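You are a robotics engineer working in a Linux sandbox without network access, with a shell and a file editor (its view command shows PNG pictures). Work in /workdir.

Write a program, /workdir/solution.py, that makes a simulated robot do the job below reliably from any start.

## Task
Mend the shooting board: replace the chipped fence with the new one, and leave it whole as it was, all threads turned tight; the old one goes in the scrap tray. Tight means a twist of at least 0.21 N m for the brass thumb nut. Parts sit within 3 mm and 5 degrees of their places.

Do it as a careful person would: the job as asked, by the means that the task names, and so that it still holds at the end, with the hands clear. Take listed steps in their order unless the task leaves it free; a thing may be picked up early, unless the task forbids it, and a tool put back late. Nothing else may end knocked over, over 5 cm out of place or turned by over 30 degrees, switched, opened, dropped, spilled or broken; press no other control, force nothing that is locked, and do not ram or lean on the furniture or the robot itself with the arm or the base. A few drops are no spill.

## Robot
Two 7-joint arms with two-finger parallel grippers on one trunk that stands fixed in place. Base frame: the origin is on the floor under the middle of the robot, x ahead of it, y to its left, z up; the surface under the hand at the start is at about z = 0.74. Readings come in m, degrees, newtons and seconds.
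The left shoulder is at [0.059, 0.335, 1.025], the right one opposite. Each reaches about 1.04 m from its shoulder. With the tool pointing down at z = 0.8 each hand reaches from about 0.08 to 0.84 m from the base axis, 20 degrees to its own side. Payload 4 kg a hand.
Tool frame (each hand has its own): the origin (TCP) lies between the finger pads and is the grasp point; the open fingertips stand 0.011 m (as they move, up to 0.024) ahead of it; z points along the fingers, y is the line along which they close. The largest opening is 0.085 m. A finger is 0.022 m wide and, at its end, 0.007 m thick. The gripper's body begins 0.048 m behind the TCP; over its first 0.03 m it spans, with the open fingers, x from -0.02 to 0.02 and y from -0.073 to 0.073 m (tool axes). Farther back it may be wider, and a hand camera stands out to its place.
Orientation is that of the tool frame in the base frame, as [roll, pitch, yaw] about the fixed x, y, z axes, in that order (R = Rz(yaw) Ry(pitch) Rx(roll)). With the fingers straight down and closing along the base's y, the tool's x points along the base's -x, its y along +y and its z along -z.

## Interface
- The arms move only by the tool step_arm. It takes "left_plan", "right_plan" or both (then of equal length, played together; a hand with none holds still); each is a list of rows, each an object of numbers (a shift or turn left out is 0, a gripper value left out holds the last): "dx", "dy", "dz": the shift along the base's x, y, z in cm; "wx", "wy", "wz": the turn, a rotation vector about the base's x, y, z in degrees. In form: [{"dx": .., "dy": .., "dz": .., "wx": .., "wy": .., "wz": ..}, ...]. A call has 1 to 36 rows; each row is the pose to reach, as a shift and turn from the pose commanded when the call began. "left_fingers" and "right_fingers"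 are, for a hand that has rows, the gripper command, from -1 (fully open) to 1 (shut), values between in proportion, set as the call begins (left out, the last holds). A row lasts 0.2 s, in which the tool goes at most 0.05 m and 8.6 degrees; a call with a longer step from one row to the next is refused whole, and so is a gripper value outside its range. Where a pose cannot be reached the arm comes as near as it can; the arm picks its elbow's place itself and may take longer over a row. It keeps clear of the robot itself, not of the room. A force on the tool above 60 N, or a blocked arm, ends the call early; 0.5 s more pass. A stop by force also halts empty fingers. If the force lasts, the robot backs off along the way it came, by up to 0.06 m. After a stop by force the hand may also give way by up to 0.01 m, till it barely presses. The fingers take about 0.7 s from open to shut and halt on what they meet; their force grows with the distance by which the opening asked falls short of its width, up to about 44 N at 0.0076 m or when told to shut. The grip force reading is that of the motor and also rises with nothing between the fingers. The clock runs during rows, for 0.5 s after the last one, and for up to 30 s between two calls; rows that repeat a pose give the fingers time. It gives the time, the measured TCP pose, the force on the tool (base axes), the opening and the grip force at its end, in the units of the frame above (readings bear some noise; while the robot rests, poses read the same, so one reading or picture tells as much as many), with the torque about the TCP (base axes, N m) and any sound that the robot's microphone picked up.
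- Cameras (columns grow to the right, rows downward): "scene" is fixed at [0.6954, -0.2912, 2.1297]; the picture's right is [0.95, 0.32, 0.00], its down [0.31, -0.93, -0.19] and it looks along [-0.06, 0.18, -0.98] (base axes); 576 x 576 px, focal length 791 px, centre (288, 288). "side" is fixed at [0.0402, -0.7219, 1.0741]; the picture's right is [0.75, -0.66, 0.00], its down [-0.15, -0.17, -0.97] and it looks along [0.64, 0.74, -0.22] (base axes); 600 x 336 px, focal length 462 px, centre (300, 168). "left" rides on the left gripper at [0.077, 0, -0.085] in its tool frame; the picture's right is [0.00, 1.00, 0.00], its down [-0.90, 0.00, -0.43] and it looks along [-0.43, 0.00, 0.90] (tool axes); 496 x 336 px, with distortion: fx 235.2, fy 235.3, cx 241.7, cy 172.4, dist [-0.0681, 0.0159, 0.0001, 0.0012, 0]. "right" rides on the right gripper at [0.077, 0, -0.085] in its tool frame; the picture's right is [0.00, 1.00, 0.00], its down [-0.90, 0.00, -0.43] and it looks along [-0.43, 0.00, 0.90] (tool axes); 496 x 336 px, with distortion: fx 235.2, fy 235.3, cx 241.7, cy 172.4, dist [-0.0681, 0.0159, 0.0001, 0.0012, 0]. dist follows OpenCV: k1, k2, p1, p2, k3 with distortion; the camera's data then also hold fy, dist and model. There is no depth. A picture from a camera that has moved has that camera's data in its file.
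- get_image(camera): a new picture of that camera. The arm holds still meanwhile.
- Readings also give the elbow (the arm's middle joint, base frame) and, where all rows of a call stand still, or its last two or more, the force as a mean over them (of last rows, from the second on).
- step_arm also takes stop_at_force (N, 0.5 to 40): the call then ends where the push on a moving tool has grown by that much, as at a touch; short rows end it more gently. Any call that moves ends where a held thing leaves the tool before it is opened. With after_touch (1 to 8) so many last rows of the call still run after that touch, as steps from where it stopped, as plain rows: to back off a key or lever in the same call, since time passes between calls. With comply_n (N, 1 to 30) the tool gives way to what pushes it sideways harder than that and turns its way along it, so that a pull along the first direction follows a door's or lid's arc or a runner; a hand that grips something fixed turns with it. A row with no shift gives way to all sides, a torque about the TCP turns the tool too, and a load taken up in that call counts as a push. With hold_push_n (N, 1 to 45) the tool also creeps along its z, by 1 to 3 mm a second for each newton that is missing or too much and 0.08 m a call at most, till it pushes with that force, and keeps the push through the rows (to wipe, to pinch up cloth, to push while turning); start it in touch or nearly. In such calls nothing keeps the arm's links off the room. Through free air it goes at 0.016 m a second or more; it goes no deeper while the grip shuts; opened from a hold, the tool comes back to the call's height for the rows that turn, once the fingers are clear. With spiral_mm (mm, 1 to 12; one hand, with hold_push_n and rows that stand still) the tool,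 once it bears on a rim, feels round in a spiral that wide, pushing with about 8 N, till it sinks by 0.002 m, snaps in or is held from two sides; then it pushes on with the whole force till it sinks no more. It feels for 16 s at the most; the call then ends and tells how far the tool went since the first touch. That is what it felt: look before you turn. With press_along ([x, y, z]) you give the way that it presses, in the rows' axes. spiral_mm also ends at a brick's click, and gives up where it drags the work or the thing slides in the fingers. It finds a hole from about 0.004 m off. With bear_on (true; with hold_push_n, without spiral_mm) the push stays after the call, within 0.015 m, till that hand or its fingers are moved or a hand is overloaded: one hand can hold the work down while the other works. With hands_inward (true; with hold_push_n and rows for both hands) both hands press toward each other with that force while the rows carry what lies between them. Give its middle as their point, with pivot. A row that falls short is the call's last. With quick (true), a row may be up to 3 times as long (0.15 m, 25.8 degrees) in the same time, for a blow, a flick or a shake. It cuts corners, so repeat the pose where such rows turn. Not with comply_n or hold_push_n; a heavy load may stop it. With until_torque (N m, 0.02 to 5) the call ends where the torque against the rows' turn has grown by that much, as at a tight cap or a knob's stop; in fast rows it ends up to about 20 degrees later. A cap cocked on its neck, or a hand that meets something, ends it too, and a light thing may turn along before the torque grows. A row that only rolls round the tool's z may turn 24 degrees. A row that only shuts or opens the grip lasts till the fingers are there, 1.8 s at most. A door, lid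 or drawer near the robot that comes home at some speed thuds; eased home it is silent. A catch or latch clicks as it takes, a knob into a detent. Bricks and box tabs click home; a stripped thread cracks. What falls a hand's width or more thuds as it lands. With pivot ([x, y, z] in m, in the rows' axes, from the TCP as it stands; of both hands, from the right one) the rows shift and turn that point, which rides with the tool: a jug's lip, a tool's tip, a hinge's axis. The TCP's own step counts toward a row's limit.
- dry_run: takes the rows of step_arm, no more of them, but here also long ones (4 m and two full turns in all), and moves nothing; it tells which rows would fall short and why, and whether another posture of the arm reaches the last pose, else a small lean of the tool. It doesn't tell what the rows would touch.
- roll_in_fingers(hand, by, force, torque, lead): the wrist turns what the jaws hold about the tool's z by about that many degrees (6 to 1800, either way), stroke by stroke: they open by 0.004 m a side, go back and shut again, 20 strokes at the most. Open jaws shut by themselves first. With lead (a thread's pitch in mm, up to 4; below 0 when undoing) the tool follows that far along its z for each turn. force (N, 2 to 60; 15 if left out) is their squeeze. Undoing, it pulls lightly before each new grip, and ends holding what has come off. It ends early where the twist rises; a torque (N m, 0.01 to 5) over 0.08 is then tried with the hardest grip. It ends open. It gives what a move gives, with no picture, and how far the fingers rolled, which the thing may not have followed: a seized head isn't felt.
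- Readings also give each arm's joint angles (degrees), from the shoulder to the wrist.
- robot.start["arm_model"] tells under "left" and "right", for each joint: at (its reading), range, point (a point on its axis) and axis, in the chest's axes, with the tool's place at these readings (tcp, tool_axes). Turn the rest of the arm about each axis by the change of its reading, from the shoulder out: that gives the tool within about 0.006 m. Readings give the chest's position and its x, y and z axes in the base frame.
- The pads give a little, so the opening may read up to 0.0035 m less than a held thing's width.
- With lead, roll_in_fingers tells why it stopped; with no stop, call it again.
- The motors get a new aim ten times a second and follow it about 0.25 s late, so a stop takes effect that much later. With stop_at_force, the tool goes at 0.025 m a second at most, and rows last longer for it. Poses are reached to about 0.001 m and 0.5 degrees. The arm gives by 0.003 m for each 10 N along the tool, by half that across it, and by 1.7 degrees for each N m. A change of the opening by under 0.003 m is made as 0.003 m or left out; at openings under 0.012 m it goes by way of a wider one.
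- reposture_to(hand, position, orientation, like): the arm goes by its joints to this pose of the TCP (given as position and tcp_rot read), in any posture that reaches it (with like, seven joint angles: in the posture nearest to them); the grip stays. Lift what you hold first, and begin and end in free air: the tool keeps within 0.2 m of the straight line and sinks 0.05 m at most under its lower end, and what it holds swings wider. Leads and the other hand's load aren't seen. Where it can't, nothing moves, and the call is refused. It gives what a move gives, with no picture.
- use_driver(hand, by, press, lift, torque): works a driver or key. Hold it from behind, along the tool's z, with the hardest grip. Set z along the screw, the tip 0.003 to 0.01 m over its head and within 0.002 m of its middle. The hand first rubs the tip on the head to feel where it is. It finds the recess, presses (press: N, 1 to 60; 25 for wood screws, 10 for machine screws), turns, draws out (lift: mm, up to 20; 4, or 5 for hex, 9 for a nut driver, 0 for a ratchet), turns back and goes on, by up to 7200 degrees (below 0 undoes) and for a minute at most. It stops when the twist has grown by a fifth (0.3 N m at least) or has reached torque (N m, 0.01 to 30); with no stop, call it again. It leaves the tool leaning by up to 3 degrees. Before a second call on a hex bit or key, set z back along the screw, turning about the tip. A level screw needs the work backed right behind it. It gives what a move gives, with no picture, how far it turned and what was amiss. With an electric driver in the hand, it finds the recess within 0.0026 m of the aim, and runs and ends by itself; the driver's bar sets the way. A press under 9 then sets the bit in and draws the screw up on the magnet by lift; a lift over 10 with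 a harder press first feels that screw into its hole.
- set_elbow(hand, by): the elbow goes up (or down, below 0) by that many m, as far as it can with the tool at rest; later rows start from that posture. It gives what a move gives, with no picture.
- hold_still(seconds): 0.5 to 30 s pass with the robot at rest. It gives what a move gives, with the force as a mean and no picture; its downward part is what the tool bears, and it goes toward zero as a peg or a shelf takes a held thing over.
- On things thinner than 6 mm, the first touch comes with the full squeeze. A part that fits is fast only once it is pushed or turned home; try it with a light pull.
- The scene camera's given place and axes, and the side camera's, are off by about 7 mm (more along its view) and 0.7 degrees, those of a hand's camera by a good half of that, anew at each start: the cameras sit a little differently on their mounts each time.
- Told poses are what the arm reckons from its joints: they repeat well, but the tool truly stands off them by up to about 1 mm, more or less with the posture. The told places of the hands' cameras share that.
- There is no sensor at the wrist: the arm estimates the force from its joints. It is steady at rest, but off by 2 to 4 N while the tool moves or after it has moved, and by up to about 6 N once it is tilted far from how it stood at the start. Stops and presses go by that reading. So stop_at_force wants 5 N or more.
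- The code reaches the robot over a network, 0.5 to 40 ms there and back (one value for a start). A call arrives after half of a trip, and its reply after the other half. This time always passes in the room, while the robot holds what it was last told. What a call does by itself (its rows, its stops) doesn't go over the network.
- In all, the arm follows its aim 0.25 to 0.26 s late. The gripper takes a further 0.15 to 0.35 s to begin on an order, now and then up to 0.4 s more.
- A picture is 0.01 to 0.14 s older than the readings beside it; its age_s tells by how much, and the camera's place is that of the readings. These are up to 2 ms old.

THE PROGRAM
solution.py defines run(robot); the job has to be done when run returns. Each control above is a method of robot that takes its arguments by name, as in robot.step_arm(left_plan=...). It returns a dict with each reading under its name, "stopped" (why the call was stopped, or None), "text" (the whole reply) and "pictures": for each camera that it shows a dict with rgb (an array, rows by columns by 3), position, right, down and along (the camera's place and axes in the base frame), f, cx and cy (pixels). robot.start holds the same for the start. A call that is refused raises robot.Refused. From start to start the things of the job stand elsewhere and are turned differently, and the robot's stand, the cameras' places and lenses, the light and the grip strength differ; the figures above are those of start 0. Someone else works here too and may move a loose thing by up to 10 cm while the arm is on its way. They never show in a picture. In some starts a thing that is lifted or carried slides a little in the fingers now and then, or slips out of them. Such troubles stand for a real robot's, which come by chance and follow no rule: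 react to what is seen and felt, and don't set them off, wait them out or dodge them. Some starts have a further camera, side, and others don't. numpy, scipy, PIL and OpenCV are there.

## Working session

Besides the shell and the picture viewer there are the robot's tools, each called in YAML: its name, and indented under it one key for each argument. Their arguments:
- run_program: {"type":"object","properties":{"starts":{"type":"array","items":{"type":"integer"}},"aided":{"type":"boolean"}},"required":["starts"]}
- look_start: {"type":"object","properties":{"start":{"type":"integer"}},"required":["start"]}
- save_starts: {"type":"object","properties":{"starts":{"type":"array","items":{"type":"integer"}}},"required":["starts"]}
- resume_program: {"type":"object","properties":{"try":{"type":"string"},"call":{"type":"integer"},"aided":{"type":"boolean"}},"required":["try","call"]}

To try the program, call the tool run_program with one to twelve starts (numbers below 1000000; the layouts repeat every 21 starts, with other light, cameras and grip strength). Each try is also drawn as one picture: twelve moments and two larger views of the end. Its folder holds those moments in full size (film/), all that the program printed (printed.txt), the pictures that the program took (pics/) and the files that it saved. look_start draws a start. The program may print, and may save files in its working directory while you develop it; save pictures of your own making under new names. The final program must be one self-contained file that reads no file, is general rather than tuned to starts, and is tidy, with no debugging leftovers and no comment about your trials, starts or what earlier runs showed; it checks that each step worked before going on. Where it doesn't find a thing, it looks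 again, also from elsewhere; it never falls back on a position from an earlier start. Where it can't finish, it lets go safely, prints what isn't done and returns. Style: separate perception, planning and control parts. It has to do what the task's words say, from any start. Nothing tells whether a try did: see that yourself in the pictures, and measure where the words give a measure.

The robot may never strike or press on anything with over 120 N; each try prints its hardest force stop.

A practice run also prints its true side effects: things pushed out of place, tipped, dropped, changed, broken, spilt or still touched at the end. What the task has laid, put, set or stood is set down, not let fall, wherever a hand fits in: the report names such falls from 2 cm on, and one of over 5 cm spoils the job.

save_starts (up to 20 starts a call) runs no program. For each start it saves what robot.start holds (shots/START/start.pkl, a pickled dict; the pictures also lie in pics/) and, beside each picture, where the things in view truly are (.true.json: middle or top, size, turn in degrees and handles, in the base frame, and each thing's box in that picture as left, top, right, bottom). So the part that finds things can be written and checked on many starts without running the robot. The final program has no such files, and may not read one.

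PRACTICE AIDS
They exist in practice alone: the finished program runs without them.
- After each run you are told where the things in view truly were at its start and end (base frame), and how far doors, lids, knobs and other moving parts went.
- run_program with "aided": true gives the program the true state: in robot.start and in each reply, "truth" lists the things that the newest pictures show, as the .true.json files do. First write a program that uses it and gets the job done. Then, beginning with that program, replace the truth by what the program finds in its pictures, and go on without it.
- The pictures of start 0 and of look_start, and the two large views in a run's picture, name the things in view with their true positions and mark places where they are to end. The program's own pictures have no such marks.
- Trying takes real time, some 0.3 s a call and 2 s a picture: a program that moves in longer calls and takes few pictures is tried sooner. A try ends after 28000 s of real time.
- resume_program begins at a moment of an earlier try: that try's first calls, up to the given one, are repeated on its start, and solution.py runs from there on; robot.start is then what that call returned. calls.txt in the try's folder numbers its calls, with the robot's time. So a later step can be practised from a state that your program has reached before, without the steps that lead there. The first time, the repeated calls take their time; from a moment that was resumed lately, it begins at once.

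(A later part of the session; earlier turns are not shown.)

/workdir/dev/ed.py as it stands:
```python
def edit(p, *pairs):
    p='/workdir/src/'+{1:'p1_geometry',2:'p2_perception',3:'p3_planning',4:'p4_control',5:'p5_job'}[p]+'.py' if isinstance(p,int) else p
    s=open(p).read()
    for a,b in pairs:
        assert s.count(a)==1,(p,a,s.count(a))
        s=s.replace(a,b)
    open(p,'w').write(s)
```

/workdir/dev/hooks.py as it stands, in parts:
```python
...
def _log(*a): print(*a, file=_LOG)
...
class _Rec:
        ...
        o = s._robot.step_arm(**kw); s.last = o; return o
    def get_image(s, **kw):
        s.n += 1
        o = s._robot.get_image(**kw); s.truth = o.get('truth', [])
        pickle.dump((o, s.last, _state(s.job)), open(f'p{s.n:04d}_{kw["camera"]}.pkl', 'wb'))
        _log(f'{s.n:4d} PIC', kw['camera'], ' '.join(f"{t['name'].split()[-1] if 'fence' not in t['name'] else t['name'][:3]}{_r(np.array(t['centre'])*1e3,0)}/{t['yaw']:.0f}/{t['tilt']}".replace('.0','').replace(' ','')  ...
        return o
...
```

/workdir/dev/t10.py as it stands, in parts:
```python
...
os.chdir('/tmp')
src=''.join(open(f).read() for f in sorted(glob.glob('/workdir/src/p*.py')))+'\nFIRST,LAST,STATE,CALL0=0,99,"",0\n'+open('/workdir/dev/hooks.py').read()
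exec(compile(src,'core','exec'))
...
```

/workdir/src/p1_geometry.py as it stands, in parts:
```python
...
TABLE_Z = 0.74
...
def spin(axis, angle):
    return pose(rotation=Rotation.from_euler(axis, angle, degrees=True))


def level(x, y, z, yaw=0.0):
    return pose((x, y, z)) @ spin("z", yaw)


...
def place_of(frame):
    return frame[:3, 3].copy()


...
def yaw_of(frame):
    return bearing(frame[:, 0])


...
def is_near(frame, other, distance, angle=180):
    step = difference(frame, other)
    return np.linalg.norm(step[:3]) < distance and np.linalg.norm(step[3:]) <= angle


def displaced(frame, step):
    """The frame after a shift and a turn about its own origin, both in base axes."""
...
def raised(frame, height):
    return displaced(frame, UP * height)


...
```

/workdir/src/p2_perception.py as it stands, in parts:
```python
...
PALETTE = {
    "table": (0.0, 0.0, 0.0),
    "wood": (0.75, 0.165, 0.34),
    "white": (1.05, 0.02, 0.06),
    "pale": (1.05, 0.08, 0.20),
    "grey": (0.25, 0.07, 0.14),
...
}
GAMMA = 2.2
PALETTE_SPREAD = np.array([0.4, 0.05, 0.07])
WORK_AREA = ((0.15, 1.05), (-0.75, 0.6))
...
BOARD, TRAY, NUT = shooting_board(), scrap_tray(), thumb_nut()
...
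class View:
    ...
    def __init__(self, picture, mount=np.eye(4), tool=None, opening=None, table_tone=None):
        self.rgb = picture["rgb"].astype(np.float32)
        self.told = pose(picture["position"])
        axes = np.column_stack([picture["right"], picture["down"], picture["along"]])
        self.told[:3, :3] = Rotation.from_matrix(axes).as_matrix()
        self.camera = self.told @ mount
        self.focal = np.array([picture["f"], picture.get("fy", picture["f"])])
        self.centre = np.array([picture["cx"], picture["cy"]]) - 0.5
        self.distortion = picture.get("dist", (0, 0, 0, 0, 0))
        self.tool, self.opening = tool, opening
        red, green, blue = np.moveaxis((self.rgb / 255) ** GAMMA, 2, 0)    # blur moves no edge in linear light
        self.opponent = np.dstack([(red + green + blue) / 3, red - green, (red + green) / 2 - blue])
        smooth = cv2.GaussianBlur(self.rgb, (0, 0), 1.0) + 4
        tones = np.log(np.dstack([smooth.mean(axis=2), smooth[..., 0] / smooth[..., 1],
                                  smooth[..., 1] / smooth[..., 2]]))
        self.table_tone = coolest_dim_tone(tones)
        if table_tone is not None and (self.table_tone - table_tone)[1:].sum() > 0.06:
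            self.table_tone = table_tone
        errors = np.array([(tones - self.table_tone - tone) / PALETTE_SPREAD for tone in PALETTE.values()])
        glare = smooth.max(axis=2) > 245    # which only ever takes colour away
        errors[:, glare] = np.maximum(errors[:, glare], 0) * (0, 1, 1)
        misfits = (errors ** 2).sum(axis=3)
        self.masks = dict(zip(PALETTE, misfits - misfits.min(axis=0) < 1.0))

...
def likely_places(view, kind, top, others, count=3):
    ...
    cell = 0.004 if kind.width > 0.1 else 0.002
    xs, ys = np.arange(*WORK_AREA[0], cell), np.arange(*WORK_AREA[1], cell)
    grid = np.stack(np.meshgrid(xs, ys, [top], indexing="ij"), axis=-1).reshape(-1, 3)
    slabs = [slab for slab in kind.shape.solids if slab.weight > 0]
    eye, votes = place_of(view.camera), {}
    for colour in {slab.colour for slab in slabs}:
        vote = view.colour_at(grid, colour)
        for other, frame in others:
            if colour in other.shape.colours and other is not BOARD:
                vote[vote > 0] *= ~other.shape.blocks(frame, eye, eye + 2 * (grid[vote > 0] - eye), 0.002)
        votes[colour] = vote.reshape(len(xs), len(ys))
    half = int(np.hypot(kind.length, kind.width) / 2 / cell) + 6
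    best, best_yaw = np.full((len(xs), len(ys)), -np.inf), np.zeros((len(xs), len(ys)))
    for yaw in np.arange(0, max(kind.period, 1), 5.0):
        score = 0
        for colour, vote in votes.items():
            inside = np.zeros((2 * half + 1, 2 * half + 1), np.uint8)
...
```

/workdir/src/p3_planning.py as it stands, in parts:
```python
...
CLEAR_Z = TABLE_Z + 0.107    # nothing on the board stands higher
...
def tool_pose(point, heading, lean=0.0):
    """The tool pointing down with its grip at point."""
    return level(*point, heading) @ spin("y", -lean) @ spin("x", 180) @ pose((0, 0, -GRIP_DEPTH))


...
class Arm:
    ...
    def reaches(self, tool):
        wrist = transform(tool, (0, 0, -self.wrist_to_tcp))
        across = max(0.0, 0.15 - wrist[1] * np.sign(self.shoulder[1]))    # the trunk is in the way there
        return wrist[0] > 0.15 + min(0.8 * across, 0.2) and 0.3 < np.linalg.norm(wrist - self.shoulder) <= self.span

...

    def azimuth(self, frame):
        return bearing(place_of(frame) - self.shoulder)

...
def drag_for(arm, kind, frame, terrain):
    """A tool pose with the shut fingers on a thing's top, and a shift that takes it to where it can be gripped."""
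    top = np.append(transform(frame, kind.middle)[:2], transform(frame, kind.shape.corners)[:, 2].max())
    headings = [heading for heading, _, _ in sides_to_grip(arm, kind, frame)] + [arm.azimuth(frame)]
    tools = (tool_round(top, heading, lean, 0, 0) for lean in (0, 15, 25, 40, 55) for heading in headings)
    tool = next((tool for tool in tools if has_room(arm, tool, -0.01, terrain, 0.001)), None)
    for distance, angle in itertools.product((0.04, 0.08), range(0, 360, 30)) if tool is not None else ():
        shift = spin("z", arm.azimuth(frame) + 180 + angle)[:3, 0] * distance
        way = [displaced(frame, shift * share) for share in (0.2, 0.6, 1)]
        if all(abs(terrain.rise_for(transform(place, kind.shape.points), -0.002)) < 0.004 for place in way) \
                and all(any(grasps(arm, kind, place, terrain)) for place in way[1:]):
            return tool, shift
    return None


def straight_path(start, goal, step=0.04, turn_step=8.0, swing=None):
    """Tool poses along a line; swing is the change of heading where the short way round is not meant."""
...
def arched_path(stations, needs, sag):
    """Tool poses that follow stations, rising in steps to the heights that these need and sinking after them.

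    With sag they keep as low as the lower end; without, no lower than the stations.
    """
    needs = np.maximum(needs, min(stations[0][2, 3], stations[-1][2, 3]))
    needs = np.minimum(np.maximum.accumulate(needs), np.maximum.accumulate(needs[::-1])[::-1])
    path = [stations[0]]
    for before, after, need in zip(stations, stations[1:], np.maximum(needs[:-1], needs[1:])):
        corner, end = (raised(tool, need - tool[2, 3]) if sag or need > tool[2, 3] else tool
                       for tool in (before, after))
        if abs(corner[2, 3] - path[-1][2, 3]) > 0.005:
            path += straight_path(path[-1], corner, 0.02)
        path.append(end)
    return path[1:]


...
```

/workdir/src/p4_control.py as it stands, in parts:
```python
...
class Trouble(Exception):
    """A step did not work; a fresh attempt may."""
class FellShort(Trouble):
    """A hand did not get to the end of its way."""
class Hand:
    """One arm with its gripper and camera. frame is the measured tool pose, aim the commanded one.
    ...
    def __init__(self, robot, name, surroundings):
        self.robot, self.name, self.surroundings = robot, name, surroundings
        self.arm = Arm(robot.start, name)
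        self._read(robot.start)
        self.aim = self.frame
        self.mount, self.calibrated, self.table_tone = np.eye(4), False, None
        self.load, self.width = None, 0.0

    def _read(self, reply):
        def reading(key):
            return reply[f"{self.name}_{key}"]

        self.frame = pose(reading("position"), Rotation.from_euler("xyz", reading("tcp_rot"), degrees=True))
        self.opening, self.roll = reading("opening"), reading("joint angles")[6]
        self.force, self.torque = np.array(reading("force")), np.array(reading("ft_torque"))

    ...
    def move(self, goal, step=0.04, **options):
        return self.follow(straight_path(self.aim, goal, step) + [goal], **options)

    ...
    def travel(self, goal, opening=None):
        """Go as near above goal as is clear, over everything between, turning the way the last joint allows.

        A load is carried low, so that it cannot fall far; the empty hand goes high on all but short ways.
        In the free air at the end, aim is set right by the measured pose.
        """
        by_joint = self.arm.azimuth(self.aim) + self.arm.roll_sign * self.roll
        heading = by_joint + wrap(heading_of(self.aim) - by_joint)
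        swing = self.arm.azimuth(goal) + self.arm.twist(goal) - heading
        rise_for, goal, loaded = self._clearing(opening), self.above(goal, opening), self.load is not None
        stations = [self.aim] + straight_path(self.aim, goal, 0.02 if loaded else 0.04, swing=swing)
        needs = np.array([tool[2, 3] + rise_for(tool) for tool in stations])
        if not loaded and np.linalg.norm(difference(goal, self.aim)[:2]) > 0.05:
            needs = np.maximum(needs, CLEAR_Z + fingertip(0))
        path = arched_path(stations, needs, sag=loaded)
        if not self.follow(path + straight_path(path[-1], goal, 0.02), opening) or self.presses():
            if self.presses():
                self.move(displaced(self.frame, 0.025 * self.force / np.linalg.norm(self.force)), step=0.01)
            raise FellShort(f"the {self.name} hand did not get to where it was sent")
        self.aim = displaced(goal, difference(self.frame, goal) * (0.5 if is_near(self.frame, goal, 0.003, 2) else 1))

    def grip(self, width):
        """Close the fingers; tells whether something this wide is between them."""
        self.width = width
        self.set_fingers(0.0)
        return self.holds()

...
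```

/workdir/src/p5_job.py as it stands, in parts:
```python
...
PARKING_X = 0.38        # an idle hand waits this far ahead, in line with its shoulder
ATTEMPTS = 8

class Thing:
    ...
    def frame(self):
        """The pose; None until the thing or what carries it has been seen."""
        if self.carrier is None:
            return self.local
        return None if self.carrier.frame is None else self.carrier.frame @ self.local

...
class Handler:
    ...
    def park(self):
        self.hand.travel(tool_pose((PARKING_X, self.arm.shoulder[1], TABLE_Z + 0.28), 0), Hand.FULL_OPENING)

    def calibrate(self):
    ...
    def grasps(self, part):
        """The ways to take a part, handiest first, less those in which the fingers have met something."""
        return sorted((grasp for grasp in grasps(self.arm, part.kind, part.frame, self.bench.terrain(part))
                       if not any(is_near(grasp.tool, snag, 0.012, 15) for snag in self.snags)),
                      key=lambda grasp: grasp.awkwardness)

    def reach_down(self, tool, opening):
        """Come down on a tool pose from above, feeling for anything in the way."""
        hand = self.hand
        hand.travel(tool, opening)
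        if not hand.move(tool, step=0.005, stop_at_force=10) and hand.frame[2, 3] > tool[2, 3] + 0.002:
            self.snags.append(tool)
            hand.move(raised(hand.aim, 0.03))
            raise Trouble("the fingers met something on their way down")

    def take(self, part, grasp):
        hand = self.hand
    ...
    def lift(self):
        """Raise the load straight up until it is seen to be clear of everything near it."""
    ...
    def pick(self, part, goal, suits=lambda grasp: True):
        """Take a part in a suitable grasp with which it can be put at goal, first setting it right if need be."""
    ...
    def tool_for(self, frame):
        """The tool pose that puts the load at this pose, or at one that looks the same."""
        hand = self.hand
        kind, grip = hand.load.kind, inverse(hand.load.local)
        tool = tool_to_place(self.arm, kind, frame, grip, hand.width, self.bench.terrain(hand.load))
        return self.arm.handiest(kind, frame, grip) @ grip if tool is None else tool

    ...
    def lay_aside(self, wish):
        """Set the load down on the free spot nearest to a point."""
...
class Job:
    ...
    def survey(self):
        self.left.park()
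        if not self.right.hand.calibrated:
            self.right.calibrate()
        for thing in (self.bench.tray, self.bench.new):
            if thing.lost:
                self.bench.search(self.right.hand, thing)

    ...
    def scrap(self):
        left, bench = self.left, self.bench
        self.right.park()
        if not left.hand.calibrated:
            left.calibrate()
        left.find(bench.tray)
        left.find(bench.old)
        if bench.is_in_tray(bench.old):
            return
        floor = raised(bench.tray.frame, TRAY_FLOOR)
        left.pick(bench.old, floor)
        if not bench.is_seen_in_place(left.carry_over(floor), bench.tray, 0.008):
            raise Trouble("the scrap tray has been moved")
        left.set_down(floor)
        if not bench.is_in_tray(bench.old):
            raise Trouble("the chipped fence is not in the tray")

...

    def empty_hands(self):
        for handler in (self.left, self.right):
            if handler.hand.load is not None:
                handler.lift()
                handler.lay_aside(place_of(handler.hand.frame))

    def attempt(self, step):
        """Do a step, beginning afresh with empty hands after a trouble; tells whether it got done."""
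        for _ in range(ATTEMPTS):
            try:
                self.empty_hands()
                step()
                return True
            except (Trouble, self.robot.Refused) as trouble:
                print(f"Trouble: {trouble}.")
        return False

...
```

View /workdir/out/a.png

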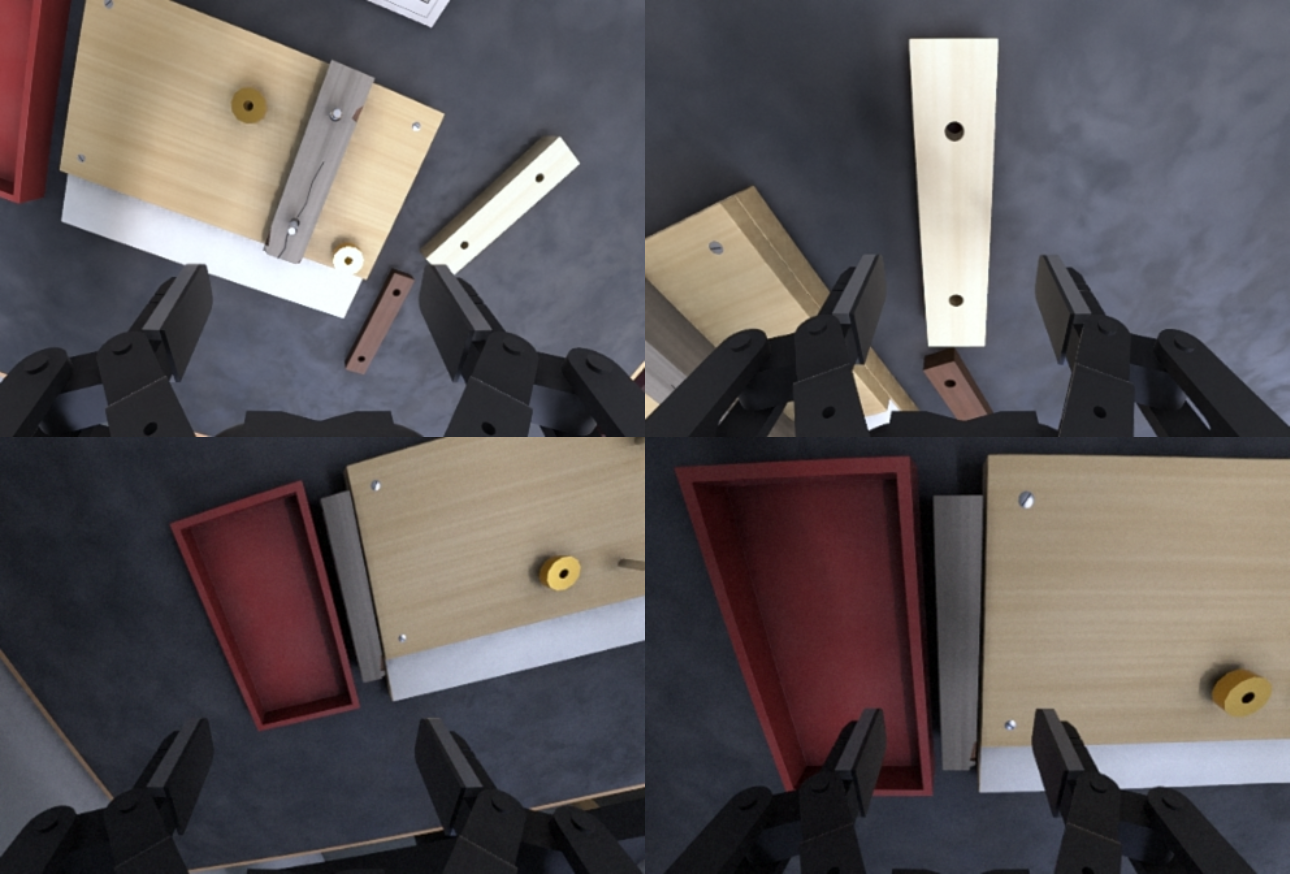

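```bash
cd /workdir && cat > /tmp/e3.py <<'EOF'
exec(open('/workdir/dev/ed.py').read())
edit(2,
('''        glare = smooth.max(axis=2) > 245    # which only ever takes colour away
        errors[:, glare] = np.maximum(errors[:, glare], 0) * (0, 1, 1)
''','''        glare = (smooth.max(axis=2) > 245) & np.isin(list(PALETTE), GLARING)[:, None, None]
        errors[glare] = np.maximum(errors[glare], 0) * (0, 1, 1)    # glare only ever takes colour away
'''),
('GAMMA = 2.2\n','GLARING = ("wood", "white", "pale", "brass")    # bright or shiny enough to be overexposed\nGAMMA = 2.2\n'),
("            if colour in other.shape.colours and other is not BOARD:","            if other.length == kind.length:    # its like is not to be taken for it"),
)
edit(3,
('''    def azimuth(self, frame):''','''    def within_reach(self, tool):
        """The tool pose, leant toward the shoulder as far as is needed to reach it with room to rise."""
        axis = spin("z", self.azimuth(tool))[:3, 1]
        leant = (displaced(tool, np.concatenate([np.zeros(3), -angle * axis])) for angle in range(40))
        return next((other for other in leant if self.reaches(raised(other, 0.04))), tool)

    def azimuth(self, frame):'''),
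("        path.append(end)\n","        path += straight_path(path[-1], end, 0.045, 8.4)\n"),
("itertools.product((0.04, 0.08), range(0, 360, 30))","itertools.product((0.04, 0.08, 0.2), range(0, 360, 30))"),
)
edit(4,
('''        self.opening, self.roll = reading("opening"), reading("joint angles")[6]
''','''        self.opening, self.joints = reading("opening"), np.array(reading("joint angles"))
'''),
("self.arm.roll_sign * self.roll","self.arm.roll_sign * self.joints[6]"),
('''        stations = [self.aim] + straight_path(self.aim, goal, 0.02 if loaded else 0.04, swing=swing)
''','''        line = straight_path(self.aim, goal, 0.02 if loaded else 0.04, swing=swing)
        stations = [self.aim, *map(self.arm.within_reach, line[:-1]), goal]
'''),
('''    def grip(self, width):''','''    def unwind(self, goal, joints):
        """Rise well clear of the table and go to goal by the joints, into the posture nearest to these angles."""
        self.move(raised(self.aim, goal[2, 3] - self.aim[2, 3]))
        if self.frame[2, 3] < CLEAR_Z + 0.08:
            raise FellShort(f"the {self.name} hand cannot rise")
        orientation = Rotation.from_matrix(goal[:3, :3]).as_euler("xyz", degrees=True)
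        self._read(self.robot.reposture_to(hand=self.name, position=place_of(goal).tolist(),
                                           orientation=orientation.tolist(), like=list(joints)))
        self.aim = self.frame

    def grip(self, width):'''),
('''        self.load, self.width = None, 0.0
''','''        self.load, self.width, self.shortfalls = None, 0.0, 0
'''),
('''            raise FellShort(f"the {self.name} hand did not get to where it was sent")
''','''            self.shortfalls += 1
            raise FellShort(f"the {self.name} hand did not get to where it was sent")
'''),
)
edit(5,
("ATTEMPTS = 8","PARKING_JOINTS = (0.0, 5.0, 0.0, 105.0, 0.0, 70.0, 0.0)\nATTEMPTS = 10"),
('''        self.hand.travel(tool_pose((PARKING_X, self.arm.shoulder[1], TABLE_Z + 0.28), 0), Hand.FULL_OPENING)
''','''        """Send the empty hand out of the way, with the arm in a posture that leaves every joint room."""
        hand, goal = self.hand, tool_pose((PARKING_X, self.arm.shoulder[1], TABLE_Z + 0.28), 0)
        with contextlib.suppress(FellShort):
            hand.travel(goal, Hand.FULL_OPENING)
        if not is_near(hand.frame, goal, 0.01) or np.abs(hand.joints - PARKING_JOINTS).max() > 60:
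            hand.unwind(goal, PARKING_JOINTS)
        hand.shortfalls = 0
'''),
('''        hand.travel(tool, opening)
        if not hand.move(tool, step=0.005, stop_at_force=10) and hand.frame[2, 3] > tool[2, 3] + 0.002:
            self.snags.append(tool)
''','''        self.snags.append(tool)
        hand.travel(tool, opening)
        if not hand.move(tool, step=0.005, stop_at_force=10) and hand.frame[2, 3] > tool[2, 3] + 0.002:
'''),
('''            raise Trouble("the fingers met something on their way down")
''','''            raise Trouble("the fingers met something on their way down")
        self.snags.pop()
'''),
('less those in which the fingers have met something."""','less those that the hand has failed to get into."""'),
('''        self.left.park()
        if not self.right.hand.calibrated:
''','''        self.left.park()
        self.right.park()
        if not self.right.hand.calibrated:
'''),
('''        left.pick(bench.old, floor)
''','''        left.pick(bench.old, floor)
        for place in (bench.old.frame, floor):    # held askew, it cannot fall into the gap beside the tray
            left.hand.travel(left.arm.within_reach(left.tool_for(level(*place_of(place), yaw_of(floor) - 45))))
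'''),
('''    def empty_hands(self):
        for handler in (self.left, self.right):
            if handler.hand.load is not None:
                handler.lift()
                handler.lay_aside(place_of(handler.hand.frame))
''','''    def recover(self):
        """Lay down what is still held, and straighten out an arm that keeps falling short."""
        for handler in (self.left, self.right):
            if handler.hand.load is not None:
                handler.lift()
                handler.lay_aside(place_of(handler.hand.frame))
            if handler.hand.shortfalls > 1:
                handler.park()
'''),
("self.empty_hands()","self.recover()"),
)
edit('/workdir/dev/hooks.py',
('''    def get_image(s, **kw):''','''    def reposture_to(s, **kw):
        s.n += 1
        o = s._robot.reposture_to(**kw); s.last = o; _log(f'{s.n:4d} REPOSTURE', o['text'][:150].replace('\\n', ' '), o[kw['hand'] + '_joint angles']); return o
    def get_image(s, **kw):'''))
EOF
python3 /tmp/e3.py; cat dev/t12.py; sed -n '/def likely_places/,/half = /p' src/p2_perception.py
```

```text
exec(open('dev/t_util.py').read())
import collections
names=sys.argv[1].split(',')
files=[f for r in sys.argv[2:] for f in sorted(glob.glob(f'runs/{r}/p0*.pkl'))]
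step=max(1,len(files)//int(os.environ.get('N',60)))
stat=collections.Counter()
for f in files[::step]:
    try: v=load(f)
    except Exception as e: 
        d=pickle.load(open(f,'rb')); pickle.dump(d[:2],open('/tmp/x.pkl','wb')); v=load('/tmp/x.pkl')
    tr=[t for t in v.truth if 'centre' in t and t['name'] in KINDS]
    if any(t['tilt']>2 for t in tr): continue
    T=things(v.truth)
    if v.tool is not None and v.opening<0.04 and v.opening>0.02 and any(np.linalg.norm(fr[:3,3]-transform(v.tool,(0,0,.02)))<0.03 for k,fr in T): continue
    for i,(k,fr) in enumerate(T):
        if not any(n in k.name for n in names): continue
        oth=[t for j,t in enumerate(T) if j!=i]
        if k.falls and fr[2,3]>0.775: continue
        if k is OLD_FENCE and any(kk is BAR and ff[2,3]>0.79 for kk,ff in T): continue
        if k is NEW_FENCE and any(kk is BAR and ff[2,3]>0.79 and abs(ff[1,3]-fr[1,3])<.01 for kk,ff in T): continue
        if v.sees(transform(fr,k.shape.points),oth).mean()<0.85: continue
        t=time.time(); F=discover(v,k,oth); dt=time.time()-t
        R=fit_pose(v,k,fr,(.005,.005,.004,.6,.6,2),oth)
        dist=np.linalg.norm(place_of(v.camera)-fr[:3,3])
        if F.frame is None: err=999;tl=0
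        else: err=np.linalg.norm((transform(F.frame,k.middle)-transform(R.frame,k.middle))[:2])*1e3; tl=tilt_of(F.frame)
        ok=F.support>0.68 and F.colour>0.65 and F.spill<0.5 and err<(3 if dist<0.25 else 8)
        stat[k.name,ok]+=1
        if not ok or F.support<R.support-0.1: print(f[5:],k.name,f'd{dist:.2f} s{F.support:.2f} c{F.colour:.2f}/{F.spill:.2f} err{err:.1f} t{tl:.0f} | ref s{R.support:.2f} c{R.colour:.2f}/{R.spill:.2f} {dt:.1f}s',flush=True)
print(stat)
def likely_places(view, kind, top, others, count=3):
    """Positions and yaws, best first, where the colours at this height match a thing seen from above."""
    cell = 0.004 if kind.width > 0.1 else 0.002
    xs, ys = np.arange(*WORK_AREA[0], cell), np.arange(*WORK_AREA[1], cell)
    grid = np.stack(np.meshgrid(xs, ys, [top], indexing="ij"), axis=-1).reshape(-1, 3)
    slabs = [slab for slab in kind.shape.solids if slab.weight > 0]
    eye, votes = place_of(view.camera), {}
    for colour in {slab.colour for slab in slabs}:
        vote = view.colour_at(grid, colour)
        for other, frame in others:
            if other.length == kind.length:    # its like is not to be taken for it
                vote[vote > 0] *= ~other.shape.blocks(frame, eye, eye + 2 * (grid[vote > 0] - eye), 0.002)
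        votes[colour] = vote.reshape(len(xs), len(ys))
    half = int(np.hypot(kind.length, kind.width) / 2 / cell) + 6
```

```bash
cd /workdir && ls && wc -l src/*.py && cat dev/build.sh && cat dev/x_inject.py && cat dev/sum.sh && cat dev/t12.py
```

```text
dev
old
out
pics
runs
shots
solution.py
src
start0
  204 src/p1_geometry.py
  395 src/p2_perception.py
  253 src/p3_planning.py
  196 src/p4_control.py
  661 src/p5_job.py
 1709 total
#!/bin/sh
# build.sh final | build.sh dev [FIRST LAST [STATE CALL0]]
cd /workdir
cat src/p*.py > solution.py
if [ "$1" = dev ]; then
  printf '\nFIRST, LAST, STATE, CALL0 = %s, %s, "%s", %s\n' "${2:-0}" "${3:-99}" "${4:-}" "${5:-0}" >> solution.py
  cat dev/hooks.py $EXTRA >> solution.py
fi
python3 -c "import ast;ast.parse(open('solution.py').read())" && wc -l solution.py

import zlib
_INJ = {}
_f2 = Hand.follow
def _inject(self, path, opening=None, **o):
    R = self.robot
    if 'rng' not in _INJ: _INJ['rng'] = np.random.default_rng(zlib.crc32(R.start['pictures']['scene']['rgb'].tobytes()))
    rng = _INJ['rng']
    who = [f.name for f in traceback.extract_stack()[-2:-5:-1]]
    if self.load is not None and (who[0] == 'travel' and len(path) > 3 and rng.random() < 0.42 or who[:2] == ['move', 'lift'] and rng.random() < 0.08) and _INJ.get(id(self.load), 0) < 3:
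        _INJ[id(self.load)] = _INJ.get(id(self.load), 0) + 1
        k = int(rng.integers(1, len(path))) if len(path) > 1 else 1
        load = self.load
        if k > 1 and not _f2(self, path[:k - 1], **o): return False
        _log('#### injected drop of', load.kind.name, who)
        self.load = None
        _f2(self, path[k - 1:k + 2], self.width + 0.02)
        load.lose()
        raise Trouble('INJECTED ' + load.kind.name)
    return _f2(self, path, opening, **o)
Hand.follow = _inject
#!/bin/sh
# sum.sh RUNPREFIX: troubles per start, with step and call
for d in /workdir/runs/$1_*; do
  echo "$(basename $d): $(awk '/^====/{step=$0; sub(/^==== /,"",step); sub(/ at call.*/,"",step)} $1 ~ /^[0-9]+$/{n=$1} /^!!!!/{t=$0; sub(/^!!!! /,"",t); printf "[%s @%s %s] ", step, n, t}' $d/log.txt | sed "s/Trouble//g; s/screw on and tighten/tighten/g; s/the //g")"
done
exec(open('dev/t_util.py').read())
import collections
names=sys.argv[1].split(',')
files=[f for r in sys.argv[2:] for f in sorted(glob.glob(f'runs/{r}/p0*.pkl'))]
step=max(1,len(files)//int(os.environ.get('N',60)))
stat=collections.Counter()
for f in files[::step]:
    try: v=load(f)
    except Exception as e: 
        d=pickle.load(open(f,'rb')); pickle.dump(d[:2],open('/tmp/x.pkl','wb')); v=load('/tmp/x.pkl')
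    tr=[t for t in v.truth if 'centre' in t and t['name'] in KINDS]
    if any(t['tilt']>2 for t in tr): continue
    T=things(v.truth)
    if v.tool is not None and v.opening<0.04 and v.opening>0.02 and any(np.linalg.norm(fr[:3,3]-transform(v.tool,(0,0,.02)))<0.03 for k,fr in T): continue
    for i,(k,fr) in enumerate(T):
        if not any(n in k.name for n in names): continue
        oth=[t for j,t in enumerate(T) if j!=i]
        if k.falls and fr[2,3]>0.775: continue
        if k is OLD_FENCE and any(kk is BAR and ff[2,3]>0.79 for kk,ff in T): continue
        if k is NEW_FENCE and any(kk is BAR and ff[2,3]>0.79 and abs(ff[1,3]-fr[1,3])<.01 for kk,ff in T): continue
        if v.sees(transform(fr,k.shape.points),oth).mean()<0.85: continue
        t=time.time(); F=discover(v,k,oth); dt=time.time()-t
        R=fit_pose(v,k,fr,(.005,.005,.004,.6,.6,2),oth)
        dist=np.linalg.norm(place_of(v.camera)-fr[:3,3])
        if F.frame is None: err=999;tl=0
        else: err=np.linalg.norm((transform(F.frame,k.middle)-transform(R.frame,k.middle))[:2])*1e3; tl=tilt_of(F.frame)
        ok=F.support>0.68 and F.colour>0.65 and F.spill<0.5 and err<(3 if dist<0.25 else 8)
        stat[k.name,ok]+=1
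        if not ok or F.support<R.support-0.1: print(f[5:],k.name,f'd{dist:.2f} s{F.support:.2f} c{F.colour:.2f}/{F.spill:.2f} err{err:.1f} t{tl:.0f} | ref s{R.support:.2f} c{R.colour:.2f}/{R.spill:.2f} {dt:.1f}s',flush=True)
print(stat)
```

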